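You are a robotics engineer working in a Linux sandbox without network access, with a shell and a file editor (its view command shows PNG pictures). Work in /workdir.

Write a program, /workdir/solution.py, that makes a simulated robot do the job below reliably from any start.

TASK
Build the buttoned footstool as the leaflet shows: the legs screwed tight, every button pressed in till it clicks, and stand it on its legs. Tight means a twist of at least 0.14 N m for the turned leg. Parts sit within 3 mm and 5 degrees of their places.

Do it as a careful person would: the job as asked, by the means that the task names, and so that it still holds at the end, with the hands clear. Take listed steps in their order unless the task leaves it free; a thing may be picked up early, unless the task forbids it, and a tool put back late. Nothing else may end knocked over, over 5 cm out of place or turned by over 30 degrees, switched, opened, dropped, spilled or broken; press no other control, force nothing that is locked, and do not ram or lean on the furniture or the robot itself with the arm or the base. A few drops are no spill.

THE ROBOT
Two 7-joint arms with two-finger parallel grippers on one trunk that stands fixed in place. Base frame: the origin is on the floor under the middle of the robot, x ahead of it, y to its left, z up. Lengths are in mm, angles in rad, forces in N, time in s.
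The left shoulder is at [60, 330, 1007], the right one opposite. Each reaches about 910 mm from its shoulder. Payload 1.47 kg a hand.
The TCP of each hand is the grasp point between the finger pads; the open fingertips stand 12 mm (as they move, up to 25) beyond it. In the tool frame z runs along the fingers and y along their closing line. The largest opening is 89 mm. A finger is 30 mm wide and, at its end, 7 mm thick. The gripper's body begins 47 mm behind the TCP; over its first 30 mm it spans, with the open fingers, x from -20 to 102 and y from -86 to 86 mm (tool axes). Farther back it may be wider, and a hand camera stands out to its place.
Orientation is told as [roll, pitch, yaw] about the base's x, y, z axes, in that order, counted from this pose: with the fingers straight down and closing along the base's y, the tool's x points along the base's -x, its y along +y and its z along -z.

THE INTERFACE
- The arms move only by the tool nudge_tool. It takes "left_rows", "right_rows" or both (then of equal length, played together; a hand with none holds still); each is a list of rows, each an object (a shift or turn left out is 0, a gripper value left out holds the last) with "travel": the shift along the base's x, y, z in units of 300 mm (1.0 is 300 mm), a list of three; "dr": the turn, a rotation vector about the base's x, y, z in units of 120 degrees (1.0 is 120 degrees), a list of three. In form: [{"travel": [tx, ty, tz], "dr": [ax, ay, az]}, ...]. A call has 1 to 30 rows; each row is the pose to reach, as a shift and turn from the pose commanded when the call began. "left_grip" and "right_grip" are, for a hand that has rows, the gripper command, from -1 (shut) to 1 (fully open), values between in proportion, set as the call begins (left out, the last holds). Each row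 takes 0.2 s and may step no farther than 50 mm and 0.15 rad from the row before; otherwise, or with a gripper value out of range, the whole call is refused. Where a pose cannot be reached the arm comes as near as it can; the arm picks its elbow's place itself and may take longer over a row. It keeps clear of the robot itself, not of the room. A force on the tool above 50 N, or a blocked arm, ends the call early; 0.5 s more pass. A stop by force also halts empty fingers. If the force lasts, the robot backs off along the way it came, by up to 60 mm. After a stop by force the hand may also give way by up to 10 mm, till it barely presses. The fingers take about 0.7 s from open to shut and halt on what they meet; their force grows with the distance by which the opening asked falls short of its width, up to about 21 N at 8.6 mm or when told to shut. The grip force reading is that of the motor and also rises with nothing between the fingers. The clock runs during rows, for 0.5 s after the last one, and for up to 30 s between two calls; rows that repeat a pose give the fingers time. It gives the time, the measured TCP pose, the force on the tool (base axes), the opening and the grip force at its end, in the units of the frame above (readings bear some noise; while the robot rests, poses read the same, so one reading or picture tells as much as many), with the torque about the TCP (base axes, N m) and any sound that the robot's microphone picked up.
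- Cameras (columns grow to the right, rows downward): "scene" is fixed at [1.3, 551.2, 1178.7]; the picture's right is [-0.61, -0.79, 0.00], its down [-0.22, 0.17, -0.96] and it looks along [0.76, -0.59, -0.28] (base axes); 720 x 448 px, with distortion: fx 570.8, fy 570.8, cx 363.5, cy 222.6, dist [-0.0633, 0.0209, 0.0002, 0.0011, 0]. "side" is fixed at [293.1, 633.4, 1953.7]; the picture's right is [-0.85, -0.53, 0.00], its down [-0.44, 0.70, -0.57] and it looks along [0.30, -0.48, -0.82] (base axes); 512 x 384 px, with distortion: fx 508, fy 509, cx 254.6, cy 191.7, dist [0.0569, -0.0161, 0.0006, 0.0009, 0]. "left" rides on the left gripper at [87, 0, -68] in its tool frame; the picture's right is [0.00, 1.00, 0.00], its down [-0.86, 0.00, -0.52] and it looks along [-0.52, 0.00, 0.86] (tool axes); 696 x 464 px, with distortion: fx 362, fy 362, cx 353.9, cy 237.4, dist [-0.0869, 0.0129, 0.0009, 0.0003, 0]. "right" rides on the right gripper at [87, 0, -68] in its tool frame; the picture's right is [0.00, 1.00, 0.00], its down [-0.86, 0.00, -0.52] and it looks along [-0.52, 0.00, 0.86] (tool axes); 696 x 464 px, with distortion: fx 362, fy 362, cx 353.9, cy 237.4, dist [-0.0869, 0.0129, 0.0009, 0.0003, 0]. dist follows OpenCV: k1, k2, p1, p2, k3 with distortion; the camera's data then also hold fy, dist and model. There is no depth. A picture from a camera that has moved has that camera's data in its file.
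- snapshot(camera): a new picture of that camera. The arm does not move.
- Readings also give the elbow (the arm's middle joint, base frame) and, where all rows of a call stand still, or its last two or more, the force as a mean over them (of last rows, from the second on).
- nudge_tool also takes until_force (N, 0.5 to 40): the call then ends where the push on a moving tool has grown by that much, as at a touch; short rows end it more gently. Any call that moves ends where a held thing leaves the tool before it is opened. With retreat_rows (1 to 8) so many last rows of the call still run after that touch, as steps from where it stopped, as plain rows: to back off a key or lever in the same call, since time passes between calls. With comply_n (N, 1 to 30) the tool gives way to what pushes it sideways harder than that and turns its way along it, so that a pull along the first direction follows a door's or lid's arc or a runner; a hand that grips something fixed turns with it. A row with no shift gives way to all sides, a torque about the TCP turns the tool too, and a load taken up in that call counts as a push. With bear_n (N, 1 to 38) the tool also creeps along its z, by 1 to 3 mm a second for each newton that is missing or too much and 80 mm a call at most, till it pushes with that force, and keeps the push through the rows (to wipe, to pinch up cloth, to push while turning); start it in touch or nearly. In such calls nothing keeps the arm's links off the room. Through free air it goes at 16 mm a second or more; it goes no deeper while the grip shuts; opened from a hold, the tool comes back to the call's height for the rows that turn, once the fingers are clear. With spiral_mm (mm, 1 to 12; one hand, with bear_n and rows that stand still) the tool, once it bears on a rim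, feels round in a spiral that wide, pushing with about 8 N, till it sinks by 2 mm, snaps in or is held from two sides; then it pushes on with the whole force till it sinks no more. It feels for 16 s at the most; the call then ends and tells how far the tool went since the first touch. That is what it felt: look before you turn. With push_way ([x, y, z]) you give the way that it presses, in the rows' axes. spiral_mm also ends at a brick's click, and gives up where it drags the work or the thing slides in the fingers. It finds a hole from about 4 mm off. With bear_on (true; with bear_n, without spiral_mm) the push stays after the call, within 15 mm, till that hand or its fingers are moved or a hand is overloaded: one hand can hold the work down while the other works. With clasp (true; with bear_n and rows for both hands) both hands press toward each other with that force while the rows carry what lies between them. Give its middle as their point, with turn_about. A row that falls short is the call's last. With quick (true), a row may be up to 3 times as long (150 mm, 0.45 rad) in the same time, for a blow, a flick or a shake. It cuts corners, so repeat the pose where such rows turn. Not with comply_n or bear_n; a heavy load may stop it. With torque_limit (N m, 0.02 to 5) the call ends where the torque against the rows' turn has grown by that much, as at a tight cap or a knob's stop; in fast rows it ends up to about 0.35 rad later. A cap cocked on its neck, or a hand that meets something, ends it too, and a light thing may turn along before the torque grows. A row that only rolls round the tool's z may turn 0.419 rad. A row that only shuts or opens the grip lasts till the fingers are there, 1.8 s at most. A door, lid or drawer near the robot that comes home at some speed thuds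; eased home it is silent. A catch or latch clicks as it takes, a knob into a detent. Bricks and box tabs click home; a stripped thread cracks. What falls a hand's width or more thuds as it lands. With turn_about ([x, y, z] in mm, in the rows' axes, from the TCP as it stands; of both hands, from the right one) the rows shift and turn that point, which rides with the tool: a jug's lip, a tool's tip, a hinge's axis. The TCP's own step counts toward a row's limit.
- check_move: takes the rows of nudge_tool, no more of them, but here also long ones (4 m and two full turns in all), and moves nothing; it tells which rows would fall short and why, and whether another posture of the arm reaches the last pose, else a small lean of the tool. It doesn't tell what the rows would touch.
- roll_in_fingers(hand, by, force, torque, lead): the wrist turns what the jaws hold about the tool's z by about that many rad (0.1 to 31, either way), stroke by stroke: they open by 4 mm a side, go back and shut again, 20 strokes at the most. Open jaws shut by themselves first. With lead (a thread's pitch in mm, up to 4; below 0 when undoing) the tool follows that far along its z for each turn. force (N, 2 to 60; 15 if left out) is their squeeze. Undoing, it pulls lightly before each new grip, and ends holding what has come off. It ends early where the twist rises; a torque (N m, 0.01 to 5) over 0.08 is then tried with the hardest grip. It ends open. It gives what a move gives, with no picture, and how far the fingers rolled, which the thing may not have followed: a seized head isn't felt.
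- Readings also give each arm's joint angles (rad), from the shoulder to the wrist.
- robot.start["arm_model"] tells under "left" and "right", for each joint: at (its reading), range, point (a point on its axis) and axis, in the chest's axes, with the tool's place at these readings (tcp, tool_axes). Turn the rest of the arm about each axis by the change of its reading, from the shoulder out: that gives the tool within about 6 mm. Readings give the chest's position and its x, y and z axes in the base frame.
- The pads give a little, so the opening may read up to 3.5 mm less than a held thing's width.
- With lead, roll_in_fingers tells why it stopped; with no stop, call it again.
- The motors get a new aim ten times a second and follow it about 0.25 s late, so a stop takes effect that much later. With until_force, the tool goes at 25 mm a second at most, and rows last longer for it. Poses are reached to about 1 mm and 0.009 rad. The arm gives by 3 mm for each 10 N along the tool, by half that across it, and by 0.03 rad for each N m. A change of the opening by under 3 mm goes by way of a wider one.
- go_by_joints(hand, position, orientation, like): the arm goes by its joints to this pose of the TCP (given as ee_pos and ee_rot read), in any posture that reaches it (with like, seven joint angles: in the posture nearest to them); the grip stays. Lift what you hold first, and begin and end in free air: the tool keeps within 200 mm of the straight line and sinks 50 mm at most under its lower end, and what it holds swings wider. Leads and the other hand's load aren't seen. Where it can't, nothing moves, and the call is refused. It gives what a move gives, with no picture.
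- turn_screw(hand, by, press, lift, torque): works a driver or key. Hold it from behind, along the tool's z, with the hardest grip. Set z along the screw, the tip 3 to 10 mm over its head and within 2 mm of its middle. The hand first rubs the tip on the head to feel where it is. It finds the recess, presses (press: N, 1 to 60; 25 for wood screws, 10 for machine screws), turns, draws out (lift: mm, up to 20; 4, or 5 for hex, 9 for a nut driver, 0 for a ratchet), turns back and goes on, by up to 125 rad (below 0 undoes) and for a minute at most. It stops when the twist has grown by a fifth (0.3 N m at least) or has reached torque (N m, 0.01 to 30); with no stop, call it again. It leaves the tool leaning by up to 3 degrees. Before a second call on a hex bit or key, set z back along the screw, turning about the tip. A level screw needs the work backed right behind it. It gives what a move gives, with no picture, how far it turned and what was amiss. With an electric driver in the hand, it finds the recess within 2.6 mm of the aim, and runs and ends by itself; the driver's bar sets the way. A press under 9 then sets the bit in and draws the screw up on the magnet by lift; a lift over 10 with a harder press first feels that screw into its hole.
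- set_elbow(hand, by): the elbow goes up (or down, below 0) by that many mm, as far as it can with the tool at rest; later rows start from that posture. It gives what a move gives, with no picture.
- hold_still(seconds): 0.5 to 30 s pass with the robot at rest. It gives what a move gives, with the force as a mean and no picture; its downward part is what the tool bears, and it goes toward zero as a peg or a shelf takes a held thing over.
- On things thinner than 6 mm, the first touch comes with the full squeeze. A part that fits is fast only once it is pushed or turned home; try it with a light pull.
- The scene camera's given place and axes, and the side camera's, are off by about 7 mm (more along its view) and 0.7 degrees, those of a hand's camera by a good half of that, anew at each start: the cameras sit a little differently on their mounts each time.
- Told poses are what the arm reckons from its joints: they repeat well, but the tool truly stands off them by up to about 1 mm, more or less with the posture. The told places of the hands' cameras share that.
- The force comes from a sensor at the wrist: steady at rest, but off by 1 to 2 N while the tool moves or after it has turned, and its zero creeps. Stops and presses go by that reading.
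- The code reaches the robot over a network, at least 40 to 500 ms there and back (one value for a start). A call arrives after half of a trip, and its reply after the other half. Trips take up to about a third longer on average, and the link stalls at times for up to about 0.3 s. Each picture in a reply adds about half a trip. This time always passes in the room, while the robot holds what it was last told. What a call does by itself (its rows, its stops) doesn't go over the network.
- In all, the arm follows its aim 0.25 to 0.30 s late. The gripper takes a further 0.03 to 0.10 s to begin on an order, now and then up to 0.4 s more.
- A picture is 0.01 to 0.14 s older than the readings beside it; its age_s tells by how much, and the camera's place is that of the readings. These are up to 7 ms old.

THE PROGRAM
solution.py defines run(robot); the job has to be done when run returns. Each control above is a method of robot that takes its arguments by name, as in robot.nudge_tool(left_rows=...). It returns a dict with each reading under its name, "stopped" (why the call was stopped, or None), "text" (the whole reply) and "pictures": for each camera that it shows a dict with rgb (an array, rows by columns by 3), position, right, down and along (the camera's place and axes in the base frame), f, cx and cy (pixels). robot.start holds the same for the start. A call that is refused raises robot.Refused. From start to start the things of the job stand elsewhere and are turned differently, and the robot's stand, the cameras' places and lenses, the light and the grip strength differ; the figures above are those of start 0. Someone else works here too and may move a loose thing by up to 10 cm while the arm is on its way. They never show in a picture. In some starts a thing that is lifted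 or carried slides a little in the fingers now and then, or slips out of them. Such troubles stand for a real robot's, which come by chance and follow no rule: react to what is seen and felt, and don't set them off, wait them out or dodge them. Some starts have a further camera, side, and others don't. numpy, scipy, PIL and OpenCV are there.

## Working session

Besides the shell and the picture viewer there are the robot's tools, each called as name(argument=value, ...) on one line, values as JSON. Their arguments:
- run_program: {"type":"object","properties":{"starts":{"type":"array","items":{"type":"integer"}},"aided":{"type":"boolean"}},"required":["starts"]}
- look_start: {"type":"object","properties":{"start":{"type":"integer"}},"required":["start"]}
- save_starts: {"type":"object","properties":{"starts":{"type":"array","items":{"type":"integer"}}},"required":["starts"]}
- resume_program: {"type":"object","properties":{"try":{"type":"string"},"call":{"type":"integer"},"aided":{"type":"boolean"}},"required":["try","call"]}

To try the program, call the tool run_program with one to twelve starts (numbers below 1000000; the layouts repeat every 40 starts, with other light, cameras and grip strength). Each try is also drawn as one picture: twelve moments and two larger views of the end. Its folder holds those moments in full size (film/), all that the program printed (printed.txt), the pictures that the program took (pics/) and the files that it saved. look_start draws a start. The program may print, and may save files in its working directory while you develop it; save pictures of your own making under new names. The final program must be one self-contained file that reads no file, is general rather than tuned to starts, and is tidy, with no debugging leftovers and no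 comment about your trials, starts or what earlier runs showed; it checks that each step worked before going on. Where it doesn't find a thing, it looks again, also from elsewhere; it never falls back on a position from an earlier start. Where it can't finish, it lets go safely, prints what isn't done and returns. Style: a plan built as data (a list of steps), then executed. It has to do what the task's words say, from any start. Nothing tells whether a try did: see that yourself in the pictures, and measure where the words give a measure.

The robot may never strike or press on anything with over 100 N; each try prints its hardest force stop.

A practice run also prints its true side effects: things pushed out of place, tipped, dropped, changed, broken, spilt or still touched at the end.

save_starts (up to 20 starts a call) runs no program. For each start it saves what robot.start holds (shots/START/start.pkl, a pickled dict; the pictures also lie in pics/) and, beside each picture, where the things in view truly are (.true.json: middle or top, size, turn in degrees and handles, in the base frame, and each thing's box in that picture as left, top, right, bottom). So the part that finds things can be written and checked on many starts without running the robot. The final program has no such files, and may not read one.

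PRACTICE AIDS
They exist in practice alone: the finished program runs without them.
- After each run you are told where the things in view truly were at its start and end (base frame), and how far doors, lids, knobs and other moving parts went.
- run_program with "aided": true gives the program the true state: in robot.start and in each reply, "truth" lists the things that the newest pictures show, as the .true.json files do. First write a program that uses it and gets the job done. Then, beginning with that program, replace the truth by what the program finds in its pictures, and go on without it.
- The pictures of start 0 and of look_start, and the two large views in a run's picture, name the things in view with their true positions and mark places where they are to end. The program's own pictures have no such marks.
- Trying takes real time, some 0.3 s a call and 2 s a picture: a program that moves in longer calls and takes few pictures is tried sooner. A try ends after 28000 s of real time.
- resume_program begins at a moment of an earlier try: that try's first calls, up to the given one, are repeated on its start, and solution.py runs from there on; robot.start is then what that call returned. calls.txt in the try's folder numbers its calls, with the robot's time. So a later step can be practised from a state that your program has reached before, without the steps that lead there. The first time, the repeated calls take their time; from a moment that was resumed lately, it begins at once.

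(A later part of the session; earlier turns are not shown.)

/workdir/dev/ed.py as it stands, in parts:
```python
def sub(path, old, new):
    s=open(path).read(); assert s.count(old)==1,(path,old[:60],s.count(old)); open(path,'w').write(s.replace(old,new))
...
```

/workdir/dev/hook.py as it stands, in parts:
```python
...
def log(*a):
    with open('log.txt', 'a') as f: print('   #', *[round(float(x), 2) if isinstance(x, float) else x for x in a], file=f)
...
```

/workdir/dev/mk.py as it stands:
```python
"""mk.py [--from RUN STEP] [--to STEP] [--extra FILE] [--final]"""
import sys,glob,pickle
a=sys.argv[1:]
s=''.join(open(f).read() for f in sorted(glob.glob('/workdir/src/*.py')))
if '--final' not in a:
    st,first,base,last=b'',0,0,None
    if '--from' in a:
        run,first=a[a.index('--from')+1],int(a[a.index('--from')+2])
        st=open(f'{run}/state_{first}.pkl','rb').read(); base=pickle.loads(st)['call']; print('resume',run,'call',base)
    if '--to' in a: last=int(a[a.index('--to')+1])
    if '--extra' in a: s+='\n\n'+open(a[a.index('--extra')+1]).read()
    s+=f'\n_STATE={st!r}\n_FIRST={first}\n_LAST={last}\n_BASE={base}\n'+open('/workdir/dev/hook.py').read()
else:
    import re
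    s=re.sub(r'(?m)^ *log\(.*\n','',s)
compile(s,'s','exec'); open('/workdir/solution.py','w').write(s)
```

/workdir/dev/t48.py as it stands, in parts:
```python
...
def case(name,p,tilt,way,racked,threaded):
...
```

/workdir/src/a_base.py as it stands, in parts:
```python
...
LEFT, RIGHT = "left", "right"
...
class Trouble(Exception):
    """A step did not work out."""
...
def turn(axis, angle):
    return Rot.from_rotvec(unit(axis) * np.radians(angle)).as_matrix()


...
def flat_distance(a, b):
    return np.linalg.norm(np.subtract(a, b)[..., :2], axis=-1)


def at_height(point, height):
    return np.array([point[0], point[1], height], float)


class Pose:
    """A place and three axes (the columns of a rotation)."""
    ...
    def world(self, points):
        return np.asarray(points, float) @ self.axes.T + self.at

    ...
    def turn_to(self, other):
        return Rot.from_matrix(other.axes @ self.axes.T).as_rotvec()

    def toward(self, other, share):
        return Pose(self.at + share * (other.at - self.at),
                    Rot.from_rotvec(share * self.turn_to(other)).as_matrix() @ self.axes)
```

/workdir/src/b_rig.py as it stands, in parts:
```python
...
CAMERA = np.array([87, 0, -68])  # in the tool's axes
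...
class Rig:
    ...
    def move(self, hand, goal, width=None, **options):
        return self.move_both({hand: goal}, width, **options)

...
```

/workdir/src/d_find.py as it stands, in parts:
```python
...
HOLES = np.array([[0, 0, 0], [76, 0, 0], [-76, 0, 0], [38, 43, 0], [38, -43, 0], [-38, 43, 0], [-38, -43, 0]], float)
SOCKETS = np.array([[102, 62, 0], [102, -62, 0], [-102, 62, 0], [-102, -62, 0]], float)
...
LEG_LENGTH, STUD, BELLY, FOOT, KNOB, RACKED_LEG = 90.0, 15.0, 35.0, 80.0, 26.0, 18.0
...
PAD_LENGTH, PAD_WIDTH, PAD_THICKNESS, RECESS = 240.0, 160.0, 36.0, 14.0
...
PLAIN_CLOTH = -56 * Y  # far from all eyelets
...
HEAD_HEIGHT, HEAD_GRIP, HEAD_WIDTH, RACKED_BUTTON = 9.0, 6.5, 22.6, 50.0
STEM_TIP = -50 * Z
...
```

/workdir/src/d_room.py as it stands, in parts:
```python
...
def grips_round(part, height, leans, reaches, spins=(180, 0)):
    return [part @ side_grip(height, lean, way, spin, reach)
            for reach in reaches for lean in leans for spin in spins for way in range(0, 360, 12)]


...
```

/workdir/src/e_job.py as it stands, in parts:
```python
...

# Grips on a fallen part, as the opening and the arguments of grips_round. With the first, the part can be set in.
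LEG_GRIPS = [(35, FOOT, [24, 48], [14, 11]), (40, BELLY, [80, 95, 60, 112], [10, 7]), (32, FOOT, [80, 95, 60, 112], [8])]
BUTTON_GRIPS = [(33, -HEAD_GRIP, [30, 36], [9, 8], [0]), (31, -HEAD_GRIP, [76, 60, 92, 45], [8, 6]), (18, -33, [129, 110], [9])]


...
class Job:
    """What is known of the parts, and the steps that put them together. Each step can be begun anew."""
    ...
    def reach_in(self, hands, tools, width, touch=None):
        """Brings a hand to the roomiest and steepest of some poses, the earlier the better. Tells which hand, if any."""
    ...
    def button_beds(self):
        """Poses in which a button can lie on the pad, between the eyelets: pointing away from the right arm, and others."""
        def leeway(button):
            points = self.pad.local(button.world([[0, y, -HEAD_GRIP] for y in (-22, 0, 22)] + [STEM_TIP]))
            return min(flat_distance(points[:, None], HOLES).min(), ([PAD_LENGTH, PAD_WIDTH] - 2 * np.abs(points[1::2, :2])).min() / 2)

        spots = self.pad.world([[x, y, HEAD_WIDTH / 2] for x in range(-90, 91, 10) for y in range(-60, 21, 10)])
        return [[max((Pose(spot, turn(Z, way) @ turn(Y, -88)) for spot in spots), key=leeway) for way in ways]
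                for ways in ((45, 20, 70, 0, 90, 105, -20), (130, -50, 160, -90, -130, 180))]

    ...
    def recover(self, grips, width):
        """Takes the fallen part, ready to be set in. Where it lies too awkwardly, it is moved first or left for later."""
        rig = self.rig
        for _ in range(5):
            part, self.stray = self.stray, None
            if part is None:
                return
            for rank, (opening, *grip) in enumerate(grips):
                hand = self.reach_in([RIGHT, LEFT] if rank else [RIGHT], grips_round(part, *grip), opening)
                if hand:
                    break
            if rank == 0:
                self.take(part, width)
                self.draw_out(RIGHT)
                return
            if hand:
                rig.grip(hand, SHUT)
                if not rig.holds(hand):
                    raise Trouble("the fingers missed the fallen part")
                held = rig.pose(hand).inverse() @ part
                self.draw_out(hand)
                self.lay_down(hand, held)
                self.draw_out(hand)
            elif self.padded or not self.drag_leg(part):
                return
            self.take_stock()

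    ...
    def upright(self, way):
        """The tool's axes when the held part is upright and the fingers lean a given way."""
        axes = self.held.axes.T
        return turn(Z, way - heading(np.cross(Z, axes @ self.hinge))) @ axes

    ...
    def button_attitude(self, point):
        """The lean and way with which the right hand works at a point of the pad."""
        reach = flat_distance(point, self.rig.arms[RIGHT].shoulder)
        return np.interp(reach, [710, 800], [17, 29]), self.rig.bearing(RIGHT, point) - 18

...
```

```bash
cd /workdir && time python3 dev/t48.py; python3 dev/mk.py; cat dev/hook.py
```

```text
pad down [90, -58, 177] 180 0
      reach in right [675.45 -69.64 961.05] [-0.24  0.74 -0.63] 18 [4.11]
      reach in right [691.93  25.78 949.68] [ 0.62 -0.22 -0.75] 8.2 [0.58]
      laid [-40.   20.   11.3] 160
   -> False 0
pad down [154, -117, 177] 180 0
      reach in right [ 731.49 -129.48  961.05] [ 0.08  0.77 -0.63] 18 [4.41]
      reach in right [691.93  25.78 949.68] [ 0.62 -0.22 -0.75] 8.2 [0.58]
      laid [-40.   20.   11.3] 160
   -> False 0
strip down [0, 56, 55] 180 0
      reach in right [566.64  48.37 839.05] [ 0.52  0.58 -0.63] 18 [8.58]
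      reach in right [691.93  25.78 949.68] [ 0.62 -0.22 -0.75] 8.2 [0.58]
      laid [-40.   20.   11.3] 160
   -> False 0
strip down [5, -76, 55] 180 0
      reach in right [565.69 -65.34 839.05] [ 0.76 -0.16 -0.63] 18 [5.89]
      reach in right [691.93  25.78 949.68] [ 0.62 -0.22 -0.75] 8.2 [0.58]
      laid [-40.   20.   11.3] 160
   -> False 0
strip lie [3, 102, 37] 76 80
   -> False 0
strip lie [3, 102, 37] 76 -100
      reach in left [582.26 133.25 833.48] [ 0.05 -0.54 -0.84] 31 [2.97]
      reach in left [685.24 -59.13 953.75] [ 0.64  0.23 -0.73] 26.6 [5.31]
      laid [ 30.  -20.   11.3] 20
      reach in right [690.24 -57.31 950.93] [ 0.6   0.22 -0.77] 33 [2.79]
   -> True 0
pad lie [131, -70, 159] 76 170
      reach in right [723.44 -65.62 950.11] [ 0.27 -0.05 -0.96] 31 [2.7]
      reach in right [ 663.87 -101.84  950.32] [-0.05 -0.05 -1.  ] 26.6 [4.64]
      laid [ 80.  -50.   11.3] 45
      reach in right [ 659.22 -106.49  950.93] [ 0.45  0.45 -0.77] 33 [2.79]
   -> True 0
hole [-10, -56, 45] 27 0
      reach in right [557.82 -33.34 840.21] [ 0.35 -0.5  -0.8 ] 33 [4.68]
   -> True 0
hole [0, -46, 45] 27 -90
      reach in right [567.55 -35.74 844.33] [ 0.37 -0.1  -0.92] 33 [6.78]
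   -> True 0
rim [41, -63, 148] 44 110
      reach in right [623.04 -63.29 949.21] [-0.05  0.13 -0.99] 33 [3.38]
   -> True 0
near [-21, 129, 22] 31 170
      reach in right [559.7  135.45 825.75] [-0.02  0.   -1.  ] 33 [3.51]
   -> True 0
table [-58, -33, -5] 71 190
      reach in right [533.93 -19.69 790.01] [ 0.11 -0.18 -0.98] 31 [1.57]
      reach in right [ 661.76 -103.95  952.83] [ 0.15  0.15 -0.98] 26.6 [5.54]
      laid [ 80.  -50.   11.3] 45
      reach in right [ 659.22 -106.49  950.93] [ 0.45  0.45 -0.77] 33 [2.79]
   -> True 0


# ======== dev hook
import pickle as _pk, traceback as _tb, time as _tm
np.set_printoptions(precision=2, suppress=True, linewidth=200)
_N = [_BASE]; _TR = {}
def log(*a):
    with open('log.txt', 'a') as f: print('   #', *[round(float(x), 2) if isinstance(x, float) else x for x in a], file=f)
_call = Rig.call
def _logged(self, name, **kw):
    try: o = _call(self, name, **kw)
    except Trouble as e:
        log('REFUSED', e); raise
    _N[0] += 1
    with open('log.txt', 'a') as f:
        if name == 'snapshot':
            print(_N[0], 'snap', kw['camera'], file=f)
            _pk.dump({'pic': o['pictures'][kw['camera']], 'cam': kw['camera'], 'truth': o.get('truth'), 'mounts': self.mounts, 'tints': self.tints, 'read': {k: v for k, v in self.reply.items() if k != 'pictures'}}, open('v%03d.pkl' % _N[0], 'wb'))
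            for t in o.get('truth') or []:
                k = (t['name'], tuple(t['centre']), t.get('yaw'), t.get('tilt'))
                if k not in _TR and 'board' not in t['name'] and 'leaflet' not in t['name']:
                    _TR[k] = 1; print('      TRUE', *k, t.get('foot_top_z'), file=f)
        elif 'left_ee_pos' in o:
            hs = [h for h in SIDE if h + '_rows' in kw or kw.get('hand') == h] or list(SIDE)
            for h in hs:
                print(_N[0], name[:5], h[0].upper(), 't', o['t'], o[h + '_ee_pos'], 'F', o[h + '_force'], 'T', o[h + '_wrist_torque'], 'w', o[h + '_width'], 'g', o[h + '_grip_force'], 'q', np.round(o[h + '_joint angles'], 1).tolist(), 'ey', round(o[h + '_elbow'][1]), file=f)
            ex = [l for l in o['text'].split('\n') if not l.startswith(('left_', 'right_', 't:', 'chest', 'pictures', 'truth', 'left joints allow', 'right joints allow'))]
            if ex: print('      !', ' | '.join(ex).replace("the force on the tool changed by as much as was asked; the commanded pose now lies on the row's line, as far along as the tool got", 'touch')[:500], file=f)
        else: print(_N[0], name, o['text'][:300].replace('\n', ' | '), file=f)
    return o
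Rig.call = _logged
_init = Job.__init__
def _init2(self, robot):
    st = _pk.loads(_STATE) if _STATE else None
    if st:
        for k, v in st['start'].items(): robot.start[k] = v
    _init(self, robot)
    for t in robot.start.get('truth') or []: _TR[(t['name'], tuple(t['centre']), t.get('yaw'), t.get('tilt'))] = 1
    if st:
        self.__dict__.update(_un(st['job'])); self.rig.mounts = st['mounts']; self.rig.tints = st.get('tints', self.rig.tints); self.rig.aim = _un(st['aim'])
        self.fastened = set(self.fastened); self.threaded |= self.fastened
Job.__init__ = _init2
def _en(v):
    if isinstance(v, Pose): return ('POSE', v.at.tolist(), v.axes.tolist())
    if isinstance(v, dict): return {k: _en(x) for k, x in v.items()}
    if isinstance(v, (list, tuple)): return type(v)(_en(x) for x in v)
    return v
def _un(v):
    if isinstance(v, tuple) and len(v) == 3 and isinstance(v[0], str) and v[0] == 'POSE': return Pose(v[1], v[2])
    if isinstance(v, dict): return {k: _un(x) for k, x in v.items()}
    if isinstance(v, (list, tuple)): return type(v)(_un(x) for x in v)
    return v
def _dump(job, i):
    _pk.dump({'call': _N[0], 'job': _en({k: v for k, v in job.__dict__.items() if k != 'rig'}), 'mounts': job.rig.mounts, 'tints': job.rig.tints, 'aim': _en(job.rig.aim),
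              'start': {k: job.rig.robot.start[k] for k in ('arm_model', 'chest position', 'chest axes')}}, open('state_%d.pkl' % i, 'wb'))
def _wrap(i, name, step):
    def go(job, *a):
        log('=== STEP', i, name, 'call', _N[0], 't', job.rig.reply['t'], 'cpu %.0f' % _tm.process_time())
        try: r = step(job, *a)
        except Exception as e:
            log('TROUBLE', repr(e), _tb.format_exc() if not isinstance(e, Trouble) else [f.name for f in _tb.extract_tb(e.__traceback__)]); raise
        _dump(job, i + 1)
        return r
    return go
PLAN = [(s[0], _wrap(i, s[0], s[1]), *s[2:]) for i, s in enumerate(PLAN)][_FIRST:_LAST]

_run = run
def run(robot):
    try: _run(robot)
    except Exception as e:
        log('CRASH', _tb.format_exc()); print('CRASH', repr(e)[:200])
real	0m2.569s
user	0m2.655s
sys	0m0.080s
```

```bash
cd /workdir && cat dev/ed.py && cat > /tmp/e.py <<'EOF'
exec(open('/workdir/dev/ed.py').read())
sub(E,'''# Grips on a fallen part, as the opening and the arguments of grips_round. With the first, the part can be set in.
LEG_GRIPS = [(35, FOOT, [24, 48], [14, 11]), (40, BELLY, [80, 95, 60, 112], [10, 7]), (32, FOOT, [80, 95, 60, 112], [8])]
BUTTON_GRIPS = [(33, -HEAD_GRIP, [30, 36], [9, 8], [0]), (31, -HEAD_GRIP, [76, 60, 92, 45], [8, 6]), (18, -33, [129, 110], [9])]
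''','''# Grips on a fallen part: the hands, the opening and the arguments of grips_round. With the first, it can be set in.
LEG_GRIPS = [([RIGHT], 35, FOOT, [24, 48], [14, 11]),
             ([RIGHT, LEFT], 40, BELLY, [80, 95, 60, 112], [10, 7]),
             ([RIGHT, LEFT], 32, FOOT, [80, 95, 60, 112], [8])]
BUTTON_GRIPS = [([RIGHT], 33, -HEAD_GRIP, [30, 36], [9, 8], [0]),
                ([RIGHT, LEFT], 31, -HEAD_GRIP, [76, 60, 92, 45], [8, 6]),
                ([LEFT], 16, -31, [129, 110, 80], [7, 3])]
''')
sub(E,'''            for rank, (opening, *grip) in enumerate(grips):
                hand = self.reach_in([RIGHT, LEFT] if rank else [RIGHT], grips_round(part, *grip), opening)
''','''            for rank, (hands, opening, *grip) in enumerate(grips):
                hand = self.reach_in(hands, grips_round(part, *grip), opening)
''')
sub(E,'''            return min(flat_distance(points[:, None], HOLES).min(), ([PAD_LENGTH, PAD_WIDTH] - 2 * np.abs(points[1::2, :2])).min() / 2)
''','''            gaps = flat_distance(points[:, None], HOLES) - [16 * (index in self.threaded) for index in range(len(HOLES))]
            return min(gaps.min(), ([PAD_LENGTH, PAD_WIDTH] - 2 * np.abs(points[1::2, :2])).min() / 2)
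''')
sub(E,"turn(Y, -88))","turn(Y, -90))")
EOF
python3 /tmp/e.py && cat >> dev/t48.py <<'EOF'
case('pad down last',[90,-58,177],180,0,0,[2,0,1,5,3,6])
case('pad down 5',[110,-120,177],180,0,1,[2,0,1,5,3])
case('pad down first',[90,-58,177],180,0,6,[])
EOF
python3 dev/t48.py
```

```text
def sub(path, old, new):
    s=open(path).read(); assert s.count(old)==1,(path,old[:60],s.count(old)); open(path,'w').write(s.replace(old,new))
def between(path,a,b,new):
    s=open(path).read(); assert s.count(a)==1,(a,s.count(a)); i=s.index(a); j=s.index(b,i+1) if b else len(s); open(path,'w').write(s[:i]+new+s[j:])
A,B,C,D,E,F=['/workdir/src/'+n+'.py' for n in 'a_base b_rig c_view d_find e_job f_plan'.split()]
R='/workdir/src/d_room.py'
pad down [90, -58, 177] 180 0
      reach in left [652.32 -63.82 960.67] [ 0.63  0.46 -0.63] 16 [12.99]
      reach in left [658.76 -57.01 953.11] [-0.   -0.63 -0.78] 8.2 [3.85]
      laid [ 70.  -50.   11.3] 90
      reach in right [658.76 -96.23 951.16] [-0.    0.64 -0.77] 33 [3.02]
   -> True 0
pad down [154, -117, 177] 180 0
      reach in left [ 714.1  -118.98  960.67] [ 0.71  0.32 -0.63] 16 [3.99]
      reach in left [662.64 -49.26 953.11] [-0.22 -0.59 -0.78] 8.2 [3.85]
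      laid [ 60.  -60.   11.3] 70
      reach in right [649.23 -86.12 951.16] [ 0.22  0.6  -0.77] 33 [3.02]
   -> True 0
strip down [0, 56, 55] 180 0
      reach in left [568.89  44.27 838.67] [ 0.39  0.67 -0.63] 16 [4.06]
      reach in left [658.76 -57.01 953.11] [-0.   -0.63 -0.78] 8.2 [3.85]
      laid [ 70.  -50.   11.3] 90
      reach in right [658.76 -96.23 951.16] [-0.    0.64 -0.77] 33 [3.02]
   -> True 0
strip down [5, -76, 55] 180 0
      reach in left [563.73 -64.92 838.67] [ 0.76 -0.16 -0.63] 16 [7.27]
      reach in left [662.64 -49.26 953.11] [-0.22 -0.59 -0.78] 8.2 [3.85]
      laid [ 60.  -60.   11.3] 70
      reach in right [649.23 -86.12 951.16] [ 0.22  0.6  -0.77] 33 [3.02]
   -> True 0
strip lie [3, 102, 37] 76 80
   -> False 0
strip lie [3, 102, 37] 76 -100
      reach in left [582.26 133.25 833.48] [ 0.05 -0.54 -0.84] 31 [2.97]
      reach in left [684.52 -59.39 953.58] [ 0.66  0.24 -0.71] 26.6 [5.35]
      laid [ 30.  -20.   11.3] 20
      reach in right [690.25 -57.31 951.16] [ 0.6   0.22 -0.77] 33 [3.02]
   -> True 0
pad lie [131, -70, 159] 76 170
      reach in right [723.44 -65.62 950.11] [ 0.27 -0.05 -0.96] 31 [2.7]
      reach in right [ 663.41 -102.3   950.57] [-0.02 -0.02 -1.  ] 26.6 [5.37]
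      laid [ 80.  -50.   11.3] 45
      reach in right [ 659.22 -106.49  951.16] [ 0.45  0.45 -0.77] 33 [3.02]
   -> True 0
hole [-10, -56, 45] 27 0
      reach in right [557.82 -33.34 840.21] [ 0.35 -0.5  -0.8 ] 33 [4.68]
   -> True 0
hole [0, -46, 45] 27 -90
      reach in right [567.55 -35.74 844.33] [ 0.37 -0.1  -0.92] 33 [6.78]
   -> True 0
rim [41, -63, 148] 44 110
      reach in right [623.04 -63.29 949.21] [-0.05  0.13 -0.99] 33 [3.38]
   -> True 0
near [-21, 129, 22] 31 170
      reach in right [559.7  135.45 825.75] [-0.02  0.   -1.  ] 33 [3.51]
   -> True 0
table [-58, -33, -5] 71 190
      reach in right [533.93 -19.69 790.01] [ 0.11 -0.18 -0.98] 31 [1.57]
      reach in right [ 661.24 -104.47  952.97] [ 0.17  0.17 -0.97] 26.6 [5.37]
      laid [ 80.  -50.   11.3] 45
      reach in right [ 659.22 -106.49  951.16] [ 0.45  0.45 -0.77] 33 [3.02]
   -> True 0
pad down last [90, -58, 177] 180 0
      reach in left [652.32 -63.82 960.67] [ 0.63  0.46 -0.63] 16 [12.99]
      reach in left [662.64 -49.26 953.11] [-0.22 -0.59 -0.78] 8.2 [3.85]
      laid [ 60.  -60.   11.3] 70
      reach in right [649.23 -86.12 951.16] [ 0.22  0.6  -0.77] 33 [3.02]
   -> True 0
pad down 5 [110, -120, 177] 180 0
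      reach in left [ 670.1  -121.98  960.67] [ 0.71  0.32 -0.63] 16 [12.99]
      reach in left [662.64 -49.26 953.11] [-0.22 -0.59 -0.78] 8.2 [3.85]
      laid [ 60.  -60.   11.3] 70
      reach in right [649.23 -86.12 951.16] [ 0.22  0.6  -0.77] 33 [3.02]
   -> True 0
pad down first [90, -58, 177] 180 0
      reach in left [652.32 -63.82 960.67] [ 0.63  0.46 -0.63] 16 [12.99]
      reach in left [660.09  22.98 953.11] [-0.   -0.63 -0.78] 8.2 [3.85]
      laid [-10.  -50.   11.3] 90
      reach in right [660.09 -16.24 951.16] [-0.    0.64 -0.77] 33 [3.02]
   -> True 0
```

```bash
cd /workdir && cat > dev/x11.py <<'EOF'
_pick = Job.pick_leg
_done = set()
def _pick2(job, lean):
    _pick(job, lean); rig = job.rig
    seed = int(job.board.at[0] * 100)
    if 'leg' in _done or len(job.filled) != seed % 4: return
    _done.add('leg')
    rng = np.random.default_rng(seed)
    hand = LEFT if len(job.filled) == 2 else RIGHT
    index = min(set(range(4)) - set(job.filled), key=lambda f: flat_distance(job.frame.world(SOCKETS[f]), rig.arms[hand].shoulder))
    first = rig.aim[RIGHT]; last = Pose(at_height(job.frame.world(SOCKETS[index]), first.at[2]), first.axes)
    s = rng.uniform(0.0, 0.8)
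    rig.move(RIGHT, first.toward(last, s), step=25)
    log('FORCED leg drop', s)
    rig.move(RIGHT, first.toward(last, s + 0.2), 40, step=rng.uniform(8, 25))
    raise Trouble("forced drop")
Job.pick_leg = _pick2
_pickb = Job.pick_button
def _pickb2(job, lean):
    rig = job.rig; n = len(job.threaded)
    seed = int(job.board.at[0] * 100)
    if n in _done or n not in (1, 4) or job.stray is not None or len(job.buttons) + n < 7: return _pickb(job, lean)
    _done.add(n)
    follow = rig.follow; got = []
    def spy(paths, *a, **k):
        if job.taken is not None: got.extend(paths[RIGHT]); return False
        return follow(paths, *a, **k)
    rig.follow = spy
    try: _pickb(job, lean)
    finally: rig.follow = follow
    way = job.button_attitude(job.pad.at)[1]
    axes = job.upright(way); sight = axes @ (job.held.world(STEM_TIP) - CAMERA)
    last = Pose(job.pad.world(PLAIN_CLOTH) + sight * 80 / sight[2] - axes @ job.held.world(STEM_TIP), axes)
    rng = np.random.default_rng(seed + n)
    end = Pose(job.pad.world(HOLES[rng.integers(7)]) + 18 * Z - axes @ job.held.world(STEM_TIP), axes)
    m = int(np.ceil(max(np.linalg.norm(last.at - got[-1].at) / 30, np.linalg.norm(got[-1].turn_to(last)) / 0.13)))
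    path = got + [got[-1].toward(last, (i + 1) / m) for i in range(m)] + [last] + [last.toward(end, (i + 1) / 8) for i in range(8)] + [end] * 2
    k = len(path) - int(rng.integers(5, 9)) if n == 1 else int(rng.integers(1, 4))
    rig.follow({RIGHT: path[:k]})
    log('FORCED button drop', k)
    rig.follow({RIGHT: path[k:k + 2]}, {RIGHT: 30})
    raise Trouble("forced drop")
Job.pick_button = _pickb2
EOF
python3 dev/mk.py --extra dev/x11.py; cp -r src dev/src_041
```

```text
(no output)
```

run_program(starts=[160,161,162,163,164,165,166,167,168,169,170,171], aided=true)

```text
start 160: the program ran to its end; ended at 1376 s after 699 calls; force stops 0; side effects: none; picture: runs/041_start160/film.png
truly, at the start (base frame, mm): footstool frame middle [742.0, 25.0, 789.0], turned -91.0 degrees; stool pad middle [755.0, 285.0, 799.0], turned -1.0 degrees; turned leg middle [658.0, -259.0, 824.0], turned -91.0 degrees; turned leg middle [659.0, -184.0, 824.0], turned -91.0 degrees; turned leg middle [743.0, -260.0, 824.0], turned -91.0 degrees; turned leg middle [744.0, -185.0, 824.0], turned -91.0 degrees; covered button middle [582.0, 194.0, 794.0], turned -91.0 degrees; covered button middle [581.0, 138.0, 794.0], turned -91.0 degrees; covered button middle [581.0, 82.0, 794.0], turned -91.0 degrees; covered button middle [580.0, 26.0, 794.0], turned -91.0 degrees; covered button middle [579.0, -30.0, 794.0], turned -91.0 degrees; covered button middle [578.0, -86.0, 794.0], turned -91.0 degrees; covered button middle [578.0, -142.0, 794.0], turned -91.0 degrees; grey job board middle [722.0, 25.0, 779.0], turned -91.0 degrees
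truly, at the end (base frame, mm): footstool frame middle [711.0, -11.0, 879.0], turned 88.0 degrees; stool pad middle [711.0, -10.0, 903.0], turned -92.0 degrees; turned leg middle [769.0, -115.0, 821.0], turned -156.0 degrees; turned leg middle [645.0, -110.0, 821.0], turned 166.0 degrees; turned leg middle [776.0, 89.0, 821.0], turned -125.0 degrees; turned leg middle [652.0, 94.0, 821.0], turned 73.0 degrees; covered button middle [713.0, 65.0, 906.0], turned -76.0 degrees; covered button middle [755.0, 26.0, 906.0], turned -163.0 degrees; covered button middle [711.0, -11.0, 906.0], turned -84.0 degrees; covered button middle [708.0, -86.0, 906.0], turned -85.0 degrees; covered button middle [752.0, -50.0, 906.0], turned -109.0 degrees; covered button middle [669.0, 29.0, 906.0], turned -77.0 degrees; covered button middle [666.0, -47.0, 906.0], turned -82.0 degrees
Trouble with 'set the fourth leg in': forced drop
Trouble with 'set the middle button in': forced drop
Trouble with 'set the far left button in': the fingers missed the part
Trouble with 'set the far right button in': forced drop
The footstool is built and stands on its legs.

start 161: the program ran to its end; ended at 920 s after 517 calls; force stops 0; side effects: none; picture: runs/041_start161/film.png
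truly, at the start (base frame, mm): footstool frame middle [742.0, 9.0, 789.0], turned -90.0 degrees; stool pad middle [751.0, 269.0, 799.0], turned 0.0 degrees; turned leg middle [663.0, -277.0, 824.0], turned -90.0 degrees; turned leg middle [663.0, -202.0, 824.0], turned -90.0 degrees; turned leg middle [748.0, -276.0, 824.0], turned -90.0 degrees; turned leg middle [748.0, -201.0, 824.0], turned -90.0 degrees; covered button middle [580.0, 175.0, 794.0], turned -90.0 degrees; covered button middle [580.0, 119.0, 794.0], turned -90.0 degrees; covered button middle [580.0, 63.0, 794.0], turned -90.0 degrees; covered button middle [580.0, 7.0, 794.0], turned -90.0 degrees; covered button middle [580.0, -49.0, 794.0], turned -90.0 degrees; covered button middle [581.0, -105.0, 794.0], turned -90.0 degrees; covered button middle [581.0, -161.0, 794.0], turned -90.0 degrees
truly, at the end (base frame, mm): footstool frame middle [731.0, 5.0, 789.0], turned 90.0 degrees; stool pad middle [751.0, 269.0, 799.0], turned 0.0 degrees; turned leg middle [669.0, 107.0, 847.0], turned -57.0 degrees; turned leg middle [793.0, 106.0, 847.0], turned 104.0 degrees; turned leg middle [792.0, -98.0, 847.0], turned 21.0 degrees; turned leg middle [929.0, -472.0, 776.0], turned 78.0 degrees; covered button middle [580.0, 175.0, 794.0], turned -90.0 degrees; covered button middle [580.0, 119.0, 794.0], turned -90.0 degrees; covered button middle [580.0, 63.0, 794.0], turned -90.0 degrees; covered button middle [580.0, 7.0, 794.0], turned -90.0 degrees; covered button middle [581.0, -49.0, 794.0], turned -90.0 degrees; covered button middle [581.0, -105.0, 794.0], turned -90.0 degrees; covered button middle [581.0, -161.0, 794.0], turned -90.0 degrees; grey job board middle [722.0, 9.0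, 779.0], turned -90.0 degrees; leaflet middle [1051.0, 142.0, 893.0], turned -93.0 degrees
Trouble with 'set the first leg in': forced drop
Trouble with 'set the fourth leg in': no further leg could be taken up
Trouble with 'set the fourth leg in': no further leg could be taken up
Trouble with 'set the fourth leg in': no further leg could be taken up
Trouble with 'set the fourth leg in': no further leg could be taken up
Trouble with 'set the fourth leg in': no further leg could be taken up
Not done: set the fourth leg in; screw the fourth leg tight; stand the stool on its legs; lay the pad in; set the middle left button in; press the middle left button in; set the middle button in; press the middle button in; set the middle right button in; press the middle right button in; set the far left button in; press the far left button in; set the far right button in; press the far right button in; set the near left button in; press the near left button in; set the near right button in; press the near right button in; look the stool over

start 162: the program ran to its end; ended at 1575 s after 857 calls; force stops 0; side effects: fs button1 on the floor; picture: runs/041_start162/film.png
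truly, at the start (base frame, mm): footstool frame middle [723.0, -15.0, 789.0], turned -89.0 degrees; stool pad middle [729.0, 245.0, 799.0], turned 1.0 degrees; turned leg middle [648.0, -301.0, 824.0], turned -89.0 degrees; turned leg middle [647.0, -226.0, 824.0], turned -89.0 degrees; turned leg middle [733.0, -300.0, 824.0], turned -89.0 degrees; turned leg middle [732.0, -225.0, 824.0], turned -89.0 degrees; covered button middle [559.0, 149.0, 794.0], turned -89.0 degrees; covered button middle [560.0, 93.0, 794.0], turned -89.0 degrees; covered button middle [561.0, 37.0, 794.0], turned -89.0 degrees; covered button middle [561.0, -19.0, 794.0], turned -89.0 degrees; covered button middle [562.0, -75.0, 794.0], turned -89.0 degrees; covered button middle [563.0, -131.0, 794.0], turned -89.0 degrees; covered button middle [564.0, -187.0, 794.0], turned -89.0 degrees; grey job board middle [703.0, -16.0, 779.0], turned -89.0 degrees
truly, at the end (base frame, mm): footstool frame middle [695.0, -51.0, 879.0], turned 90.0 degrees; stool pad middle [695.0, -52.0, 903.0], turned -90.0 degrees; turned leg middle [758.0, -153.0, 821.0], turned -108.0 degrees; turned leg middle [634.0, -153.0, 821.0], turned 165.0 degrees; turned leg middle [757.0, 51.0, 821.0], turned -56.0 degrees; turned leg middle [633.0, 51.0, 821.0], turned 79.0 degrees; covered button middle [695.0, 25.0, 906.0], turned -73.0 degrees; covered button middle [326.0, 70.0, 7.0], turned 5.0 degrees; covered button middle [695.0, -51.0, 906.0], turned -82.0 degrees; covered button middle [695.0, -127.0, 906.0], turned -99.0 degrees; covered button middle [738.0, -13.0, 906.0], turned -81.0 degrees; covered button middle [738.0, -89.0, 906.0], turned -87.0 degrees; covered button middle [652.0,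 -13.0, 906.0], turned -80.0 degrees; grey job board middle [703.0, -15.0, 779.0], turned -89.0 degrees
Trouble with 'set the third leg in': forced drop
Trouble with 'set the middle button in': forced drop
Trouble with 'set the near right button in': no further button was found
Trouble with 'set the near right button in': no further button was found
Trouble with 'set the near right button in': no further button was found
Trouble with 'set the near right button in': no further button was found
Trouble with 'set the near right button in': no further button was found
Not done: set the near right button in; press the near right button in; look the stool over

start 163: the program ran to its end; ended at 636 s after 325 calls; force stops 0; side effects: none; picture: runs/041_start163/film.png
truly, at the start (base frame, mm): footstool frame middle [737.0, -19.0, 789.0], turned -90.0 degrees; stool pad middle [746.0, 242.0, 799.0], turned 0.0 degrees; turned leg middle [659.0, -304.0, 824.0], turned -90.0 degrees; turned leg middle [659.0, -229.0, 824.0], turned -90.0 degrees; turned leg middle [744.0, -303.0, 824.0], turned -90.0 degrees; turned leg middle [744.0, -228.0, 824.0], turned -90.0 degrees; covered button middle [575.0, 148.0, 794.0], turned -90.0 degrees; covered button middle [575.0, 92.0, 794.0], turned -90.0 degrees; covered button middle [575.0, 36.0, 794.0], turned -90.0 degrees; covered button middle [576.0, -20.0, 794.0], turned -90.0 degrees; covered button middle [576.0, -76.0, 794.0], turned -90.0 degrees; covered button middle [576.0, -132.0, 794.0], turned -90.0 degrees; covered button middle [577.0, -188.0, 794.0], turned -90.0 degrees
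truly, at the end (base frame, mm): footstool frame middle [725.0, -14.0, 789.0], turned 90.0 degrees; stool pad middle [746.0, 242.0, 799.0], turned 0.0 degrees; turned leg middle [703.0, -183.0, 785.0], turned -94.0 degrees; turned leg middle [788.0, -116.0, 847.0], turned 16.0 degrees; turned leg middle [663.0, 88.0, 847.0], turned -57.0 degrees; turned leg middle [787.0, 88.0, 847.0], turned 105.0 degrees; covered button middle [575.0, 148.0, 794.0], turned -90.0 degrees; covered button middle [575.0, 92.0, 794.0], turned -90.0 degrees; covered button middle [576.0, 36.0, 794.0], turned -90.0 degrees; covered button middle [576.0, -20.0, 794.0], turned -90.0 degrees; covered button middle [576.0, -76.0, 794.0], turned -90.0 degrees; covered button middle [576.0, -132.0, 794.0], turned -90.0 degrees; covered button middle [577.0, -188.0, 794.0], turned -90.0 degrees; grey job board middle [717.0, -19.0, 779.0], turned -90.0 degrees
Trouble with 'set the fourth leg in': forced drop
Trouble with 'set the fourth leg in': a pose was out of reach
Trouble with 'set the fourth leg in': no further leg could be taken up
Trouble with 'set the fourth leg in': a pose was out of reach
Trouble with 'set the fourth leg in': no further leg could be taken up
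Not done: set the fourth leg in; screw the fourth leg tight; stand the stool on its legs; lay the pad in; set the middle left button in; press the middle left button in; set the middle button in; press the middle button in; set the middle right button in; press the middle right button in; set the far left button in; press the far left button in; set the far right button in; press the far right button in; set the near left button in; press the near left button in; set the near right button in; press the near right button in; look the stool over

start 164: the program ran to its end; ended at 1369 s after 661 calls; force stops 0; side effects: none; picture: runs/041_start164/film.png
truly, at the start (base frame, mm): footstool frame middle [735.0, 29.0, 789.0], turned -90.0 degrees; stool pad middle [746.0, 289.0, 799.0], turned 0.0 degrees; turned leg middle [654.0, -255.0, 824.0], turned -90.0 degrees; turned leg middle [654.0, -180.0, 824.0], turned -90.0 degrees; turned leg middle [739.0, -256.0, 824.0], turned -90.0 degrees; turned leg middle [739.0, -181.0, 824.0], turned -90.0 degrees; covered button middle [574.0, 197.0, 794.0], turned -90.0 degrees; covered button middle [574.0, 141.0, 794.0], turned -90.0 degrees; covered button middle [574.0, 85.0, 794.0], turned -90.0 degrees; covered button middle [573.0, 29.0, 794.0], turned -90.0 degrees; covered button middle [573.0, -27.0, 794.0], turned -90.0 degrees; covered button middle [573.0, -83.0, 794.0], turned -90.0 degrees; covered button middle [573.0, -139.0, 794.0], turned -90.0 degrees; grey job board middle [715.0, 29.0, 779.0], turned -90.0 degrees
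truly, at the end (base frame, mm): footstool frame middle [707.0, -4.0, 879.0], turned 88.0 degrees; stool pad middle [708.0, -3.0, 903.0], turned -92.0 degrees; turned leg middle [766.0, -107.0, 821.0], turned -168.0 degrees; turned leg middle [642.0, -103.0, 821.0], turned 165.0 degrees; turned leg middle [773.0, 96.0, 821.0], turned -125.0 degrees; turned leg middle [649.0, 100.0, 821.0], turned 78.0 degrees; covered button middle [710.0, 72.0, 906.0], turned -69.0 degrees; covered button middle [707.0, -4.0, 906.0], turned -33.0 degrees; covered button middle [705.0, -79.0, 906.0], turned -85.0 degrees; covered button middle [752.0, 33.0, 906.0], turned -77.0 degrees; covered button middle [749.0, -43.0, 906.0], turned -81.0 degrees; covered button middle [666.0, 36.0, 906.0], turned -75.0 degrees; covered button middle [663.0, -40.0, 906.0], turned -81.0 degrees
Trouble with 'set the fourth leg in': forced drop
Trouble with 'set the middle button in': forced drop
Trouble with 'set the far right button in': forced drop
The footstool is built and stands on its legs.

start 165: the program ran to its end; ended at 1769 s after 964 calls; force stops 0; side effects: fs button1 on the floor; picture: runs/041_start165/film.png
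truly, at the start (base frame, mm): footstool frame middle [738.0, -13.0, 789.0], turned -87.0 degrees; stool pad middle [736.0, 247.0, 799.0], turned 3.0 degrees; turned leg middle [670.0, -301.0, 824.0], turned -87.0 degrees; turned leg middle [667.0, -226.0, 824.0], turned -87.0 degrees; turned leg middle [755.0, -297.0, 824.0], turned -87.0 degrees; turned leg middle [752.0, -222.0, 824.0], turned -87.0 degrees; covered button middle [569.0, 147.0, 794.0], turned -87.0 degrees; covered button middle [571.0, 91.0, 794.0], turned -87.0 degrees; covered button middle [574.0, 35.0, 794.0], turned -87.0 degrees; covered button middle [576.0, -21.0, 794.0], turned -87.0 degrees; covered button middle [579.0, -77.0, 794.0], turned -87.0 degrees; covered button middle [581.0, -133.0, 794.0], turned -87.0 degrees; covered button middle [584.0, -189.0, 794.0], turned -87.0 degrees
truly, at the end (base frame, mm): footstool frame middle [712.0, -53.0, 879.0], turned 91.0 degrees; stool pad middle [712.0, -52.0, 903.0], turned -89.0 degrees; turned leg middle [776.0, -154.0, 821.0], turned -108.0 degrees; turned leg middle [652.0, -156.0, 821.0], turned 162.0 degrees; turned leg middle [772.0, 50.0, 821.0], turned -81.0 degrees; turned leg middle [648.0, 48.0, 821.0], turned -103.0 degrees; covered button middle [711.0, 23.0, 906.0], turned -78.0 degrees; covered button middle [465.0, -81.0, 14.0], turned -57.0 degrees; covered button middle [712.0, -53.0, 906.0], turned -81.0 degrees; covered button middle [714.0, -129.0, 906.0], turned -89.0 degrees; covered button middle [755.0, -14.0, 906.0], turned -84.0 degrees; covered button middle [756.0, -90.0, 906.0], turned -87.0 degrees; covered button middle [669.0, -16.0, 906.0], turned -80.0 degrees; grey job board middle [718.0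, -14.0, 779.0], turned -87.0 degrees
Trouble with 'set the first leg in': forced drop
Trouble with 'set the third leg in': the stud did not find its socket
Trouble with 'set the middle button in': forced drop
Trouble with 'set the near right button in': no further button was found
Trouble with 'set the near right button in': no further button was found
Trouble with 'set the near right button in': no further button was found
Trouble with 'set the near right button in': no further button was found
Trouble with 'set the near right button in': no further button was found
Not done: set the near right button in; press the near right button in; look the stool over

start 166: the program ran to its end; ended at 1981 s after 867 calls; force stops 0; side effects: fs button1 on the floor; picture: runs/041_start166/film.png
truly, at the start (base frame, mm): footstool frame middle [726.0, -16.0, 789.0], turned -92.0 degrees; stool pad middle [743.0, 243.0, 799.0], turned -2.0 degrees; turned leg middle [638.0, -299.0, 824.0], turned -92.0 degrees; turned leg middle [640.0, -224.0, 824.0], turned -92.0 degrees; turned leg middle [723.0, -301.0, 824.0], turned -92.0 degrees; turned leg middle [725.0, -227.0, 824.0], turned -92.0 degrees; covered button middle [569.0, 155.0, 794.0], turned -92.0 degrees; covered button middle [567.0, 99.0, 794.0], turned -92.0 degrees; covered button middle [566.0, 43.0, 794.0], turned -92.0 degrees; covered button middle [564.0, -13.0, 794.0], turned -92.0 degrees; covered button middle [563.0, -69.0, 794.0], turned -92.0 degrees; covered button middle [561.0, -125.0, 794.0], turned -92.0 degrees; covered button middle [560.0, -181.0, 794.0], turned -92.0 degrees
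truly, at the end (base frame, mm): footstool frame middle [698.0, -53.0, 879.0], turned 89.0 degrees; stool pad middle [697.0, -52.0, 903.0], turned -91.0 degrees; turned leg middle [757.0, -156.0, 821.0], turned -108.0 degrees; turned leg middle [633.0, -153.0, 821.0], turned 160.0 degrees; turned leg middle [762.0, 48.0, 821.0], turned -125.0 degrees; turned leg middle [638.0, 51.0, 821.0], turned 77.0 degrees; covered button middle [699.0, 23.0, 906.0], turned -76.0 degrees; covered button middle [365.0, 13.0, 7.0], turned 133.0 degrees; covered button middle [698.0, -53.0, 906.0], turned -84.0 degrees; covered button middle [696.0, -129.0, 906.0], turned -94.0 degrees; covered button middle [741.0, -16.0, 906.0], turned -85.0 degrees; covered button middle [740.0, -92.0, 906.0], turned -92.0 degrees; covered button middle [655.0, -14.0, 906.0], turned -80.0 degrees; grey job board middle [706.0, -16.0, 779.0], turned -92.0 degrees
Trouble with 'set the fourth leg in': forced drop
Trouble with 'set the middle button in': forced drop
Trouble with 'set the near right button in': no further button was found
Trouble with 'set the near right button in': no further button was found
Trouble with 'set the near right button in': no further button was found
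Trouble with 'set the near right button in': no further button was found
Trouble with 'set the near right button in': no further button was found
Not done: set the near right button in; press the near right button in; look the stool over

start 167: the program ran to its end; ended at 1104 s after 550 calls; force stops 0; side effects: none; picture: runs/041_start167/film.png
truly, at the start (base frame, mm): footstool frame middle [736.0, 17.0, 789.0], turned -91.0 degrees; stool pad middle [753.0, 276.0, 799.0], turned -1.0 degrees; turned leg middle [649.0, -266.0, 824.0], turned -91.0 degrees; turned leg middle [651.0, -191.0, 824.0], turned -91.0 degrees; turned leg middle [734.0, -268.0, 824.0], turned -91.0 degrees; turned leg middle [736.0, -193.0, 824.0], turned -91.0 degrees; covered button middle [579.0, 188.0, 794.0], turned -91.0 degrees; covered button middle [577.0, 132.0, 794.0], turned -91.0 degrees; covered button middle [576.0, 76.0, 794.0], turned -91.0 degrees; covered button middle [574.0, 20.0, 794.0], turned -91.0 degrees; covered button middle [573.0, -36.0, 794.0], turned -91.0 degrees; covered button middle [572.0, -92.0, 794.0], turned -91.0 degrees; covered button middle [570.0, -148.0, 794.0], turned -91.0 degrees
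truly, at the end (base frame, mm): footstool frame middle [706.0, -19.0, 879.0], turned 88.0 degrees; stool pad middle [706.0, -19.0, 903.0], turned -93.0 degrees; turned leg middle [764.0, -124.0, 821.0], turned -112.0 degrees; turned leg middle [640.0, -119.0, 821.0], turned 165.0 degrees; turned leg middle [772.0, 80.0, 821.0], turned -10.0 degrees; turned leg middle [649.0, 85.0, 821.0], turned 74.0 degrees; covered button middle [709.0, 57.0, 906.0], turned -76.0 degrees; covered button middle [706.0, -19.0, 906.0], turned -88.0 degrees; covered button middle [703.0, -95.0, 906.0], turned -90.0 degrees; covered button middle [751.0, 17.0, 906.0], turned -80.0 degrees; covered button middle [748.0, -59.0, 906.0], turned -84.0 degrees; covered button middle [665.0, 20.0, 906.0], turned -78.0 degrees; covered button middle [662.0, -55.0, 906.0], turned -82.0 degrees
Trouble with 'set the third leg in': forced drop
Trouble with 'set the middle button in': forced drop
Trouble with 'set the far right button in': forced drop
The footstool is built and stands on its legs.

start 168: the program ran to its end; ended at 1111 s after 561 calls; force stops 0; side effects: none; picture: runs/041_start168/film.png
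truly, at the start (base frame, mm): footstool frame middle [728.0, 23.0, 789.0], turned -90.0 degrees; stool pad middle [739.0, 283.0, 799.0], turned 0.0 degrees; turned leg middle [647.0, -262.0, 824.0], turned -90.0 degrees; turned leg middle [648.0, -187.0, 824.0], turned -90.0 degrees; turned leg middle [732.0, -262.0, 824.0], turned -90.0 degrees; turned leg middle [733.0, -187.0, 824.0], turned -90.0 degrees; covered button middle [567.0, 190.0, 794.0], turned -90.0 degrees; covered button middle [567.0, 134.0, 794.0], turned -90.0 degrees; covered button middle [567.0, 78.0, 794.0], turned -90.0 degrees; covered button middle [567.0, 22.0, 794.0], turned -90.0 degrees; covered button middle [566.0, -34.0, 794.0], turned -90.0 degrees; covered button middle [566.0, -90.0, 794.0], turned -90.0 degrees; covered button middle [566.0, -146.0, 794.0], turned -90.0 degrees; grey job board middle [708.0, 23.0, 779.0], turned -90.0 degrees
truly, at the end (base frame, mm): footstool frame middle [699.0, -12.0, 879.0], turned 88.0 degrees; stool pad middle [699.0, -13.0, 903.0], turned -92.0 degrees; turned leg middle [758.0, -115.0, 821.0], turned -107.0 degrees; turned leg middle [634.0, -112.0, 821.0], turned -127.0 degrees; turned leg middle [764.0, 89.0, 821.0], turned -123.0 degrees; turned leg middle [640.0, 92.0, 821.0], turned 78.0 degrees; covered button middle [701.0, 64.0, 906.0], turned -75.0 degrees; covered button middle [699.0, -12.0, 906.0], turned -19.0 degrees; covered button middle [697.0, -88.0, 906.0], turned -87.0 degrees; covered button middle [743.0, 25.0, 906.0], turned -75.0 degrees; covered button middle [741.0, -51.0, 906.0], turned -83.0 degrees; covered button middle [657.0, 28.0, 906.0], turned -75.0 degrees; covered button middle [655.0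, -48.0, 906.0], turned -79.0 degrees
Trouble with 'set the second leg in': forced drop
Trouble with 'set the middle button in': forced drop
Trouble with 'set the far right button in': forced drop
The footstool is built and stands on its legs.

start 169: the program ran to its end; ended at 1121 s after 547 calls; force stops 0; side effects: none; picture: runs/041_start169/film.png
truly, at the start (base frame, mm): footstool frame middle [730.0, 24.0, 789.0], turned -88.0 degrees; stool pad middle [731.0, 284.0, 799.0], turned 2.0 degrees; turned leg middle [660.0, -264.0, 824.0], turned -88.0 degrees; turned leg middle [658.0, -189.0, 824.0], turned -88.0 degrees; turned leg middle [745.0, -261.0, 824.0], turned -88.0 degrees; turned leg middle [743.0, -186.0, 824.0], turned -88.0 degrees; covered button middle [563.0, 185.0, 794.0], turned -88.0 degrees; covered button middle [565.0, 129.0, 794.0], turned -88.0 degrees; covered button middle [567.0, 73.0, 794.0], turned -88.0 degrees; covered button middle [569.0, 17.0, 794.0], turned -88.0 degrees; covered button middle [571.0, -39.0, 794.0], turned -88.0 degrees; covered button middle [573.0, -95.0, 794.0], turned -88.0 degrees; covered button middle [575.0, -151.0, 794.0], turned -88.0 degrees; grey job board middle [710.0, 23.0, 779.0], turned -88.0 degrees
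truly, at the end (base frame, mm): footstool frame middle [702.0, -12.0, 879.0], turned 91.0 degrees; stool pad middle [702.0, -12.0, 903.0], turned -89.0 degrees; turned leg middle [765.0, -113.0, 821.0], turned -108.0 degrees; turned leg middle [642.0, -115.0, 821.0], turned 165.0 degrees; turned leg middle [762.0, 91.0, 821.0], turned -159.0 degrees; turned leg middle [638.0, 89.0, 821.0], turned 77.0 degrees; covered button middle [701.0, 64.0, 906.0], turned -75.0 degrees; covered button middle [655.0, 28.0, 928.0], turned 7.0 degrees; covered button middle [567.0, 73.0, 794.0], turned -88.0 degrees; covered button middle [569.0, 17.0, 794.0], turned -88.0 degrees; covered button middle [571.0, -39.0, 794.0], turned -88.0 degrees; covered button middle [573.0, -95.0, 794.0], turned -88.0 degrees; covered button middle [575.0, -151.0, 794.0], turned -88.0 degrees; grey job board middle [710.0, 23.0, 779.0], turned -88.0 degrees; leaflet middle [1045.0, 17.0, 893.0], turned -90.0 degrees
Trouble with 'set the third leg in': forced drop
Trouble with 'set the middle button in': forced drop
Trouble with 'set the middle button in': a pose was out of reach
Trouble with 'set the middle button in': stopped in row 11 (right hand): the arm was blocked (upper arm on something outside); the commanded pose is now the measured one
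Trouble with 'set the middle button in': stopped in row 11 (right hand): the arm was blocked (upper arm on something outside); the commanded pose is now the measured one
Trouble with 'set the middle button in': stopped in row 11 (right hand): the arm was blocked; the commanded pose is now the measured one
Not done: set the middle button in; press the middle button in; set the middle right button in; press the middle right button in; set the far left button in; press the far left button in; set the far right button in; press the far right button in; set the near left button in; press the near left button in; set the near right button in; press the near right button in; look the stool over

start 170: the program ran to its end; ended at 1299 s after 637 calls; force stops 0; side effects: none; picture: runs/041_start170/film.png
truly, at the start (base frame, mm): footstool frame middle [743.0, -7.0, 789.0], turned -93.0 degrees; stool pad middle [767.0, 252.0, 799.0], turned -3.0 degrees; turned leg middle [648.0, -288.0, 824.0], turned -93.0 degrees; turned leg middle [652.0, -213.0, 824.0], turned -93.0 degrees; turned leg middle [732.0, -292.0, 824.0], turned -93.0 degrees; turned leg middle [737.0, -217.0, 824.0], turned -93.0 degrees; covered button middle [591.0, 168.0, 794.0], turned -93.0 degrees; covered button middle [588.0, 112.0, 794.0], turned -93.0 degrees; covered button middle [585.0, 57.0, 794.0], turned -93.0 degrees; covered button middle [582.0, 1.0, 794.0], turned -93.0 degrees; covered button middle [579.0, -55.0, 794.0], turned -93.0 degrees; covered button middle [575.0, -111.0, 794.0], turned -93.0 degrees; covered button middle [572.0, -167.0, 794.0], turned -93.0 degrees; grey job board middle [723.0, -6.0, 779.0], turned -93.0 degrees
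truly, at the end (base frame, mm): footstool frame middle [713.0, -42.0, 879.0], turned 87.0 degrees; stool pad middle [714.0, -42.0, 903.0], turned -94.0 degrees; turned leg middle [769.0, -148.0, 821.0], turned -129.0 degrees; turned leg middle [645.0, -140.0, 821.0], turned 163.0 degrees; turned leg middle [782.0, 56.0, 821.0], turned -126.0 degrees; turned leg middle [658.0, 63.0, 821.0], turned 76.0 degrees; covered button middle [718.0, 34.0, 906.0], turned -77.0 degrees; covered button middle [713.0, -42.0, 906.0], turned 139.0 degrees; covered button middle [709.0, -118.0, 906.0], turned -90.0 degrees; covered button middle [759.0, -7.0, 906.0], turned -83.0 degrees; covered button middle [754.0, -83.0, 906.0], turned -88.0 degrees; covered button middle [673.0, -2.0, 906.0], turned -81.0 degrees; covered button middle [668.0, -78.0, 906.0], turned -85.0 degrees; grey job board middle [723.0, -6.0, 779.0], turned -93.0 degrees
Trouble with 'set the fourth leg in': forced drop
Trouble with 'set the middle button in': forced drop
Trouble with 'set the far right button in': forced drop
The footstool is built and stands on its legs.

start 171: the program ran to its end; ended at 1123 s after 590 calls; force stops 0; side effects: none; picture: runs/041_start171/film.png
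truly, at the start (base frame, mm): footstool frame middle [731.0, 10.0, 789.0], turned -92.0 degrees; stool pad middle [751.0, 270.0, 799.0], turned -2.0 degrees; turned leg middle [640.0, -271.0, 824.0], turned -92.0 degrees; turned leg middle [643.0, -196.0, 824.0], turned -92.0 degrees; turned leg middle [725.0, -275.0, 824.0], turned -92.0 degrees; turned leg middle [728.0, -200.0, 824.0], turned -92.0 degrees; covered button middle [576.0, 184.0, 794.0], turned -92.0 degrees; covered button middle [574.0, 128.0, 794.0], turned -92.0 degrees; covered button middle [572.0, 72.0, 794.0], turned -92.0 degrees; covered button middle [570.0, 16.0, 794.0], turned -92.0 degrees; covered button middle [568.0, -40.0, 794.0], turned -92.0 degrees; covered button middle [565.0, -96.0, 794.0], turned -92.0 degrees; covered button middle [563.0, -152.0, 794.0], turned -92.0 degrees; grey job board middle [711.0, 11.0, 779.0], turned -92.0 degrees
truly, at the end (base frame, mm): footstool frame middle [702.0, -25.0, 879.0], turned 87.0 degrees; stool pad middle [702.0, -24.0, 903.0], turned -93.0 degrees; turned leg middle [758.0, -130.0, 821.0], turned -110.0 degrees; turned leg middle [634.0, -123.0, 821.0], turned -112.0 degrees; turned leg middle [769.0, 74.0, 821.0], turned -125.0 degrees; turned leg middle [645.0, 80.0, 821.0], turned 74.0 degrees; covered button middle [706.0, 51.0, 906.0], turned -78.0 degrees; covered button middle [702.0, -25.0, 906.0], turned 8.0 degrees; covered button middle [698.0, -101.0, 906.0], turned -88.0 degrees; covered button middle [746.0, 11.0, 906.0], turned -80.0 degrees; covered button middle [743.0, -65.0, 906.0], turned -83.0 degrees; covered button middle [661.0, 15.0, 906.0], turned -76.0 degrees; covered button middle [657.0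, -61.0, 906.0], turned -83.0 degrees; grey job board middle [711.0, 11.0, 779.0], turned -92.0 degrees
Trouble with 'set the second leg in': forced drop
Trouble with 'set the middle button in': forced drop
Trouble with 'set the far right button in': forced drop
The footstool is built and stands on its legs.
```

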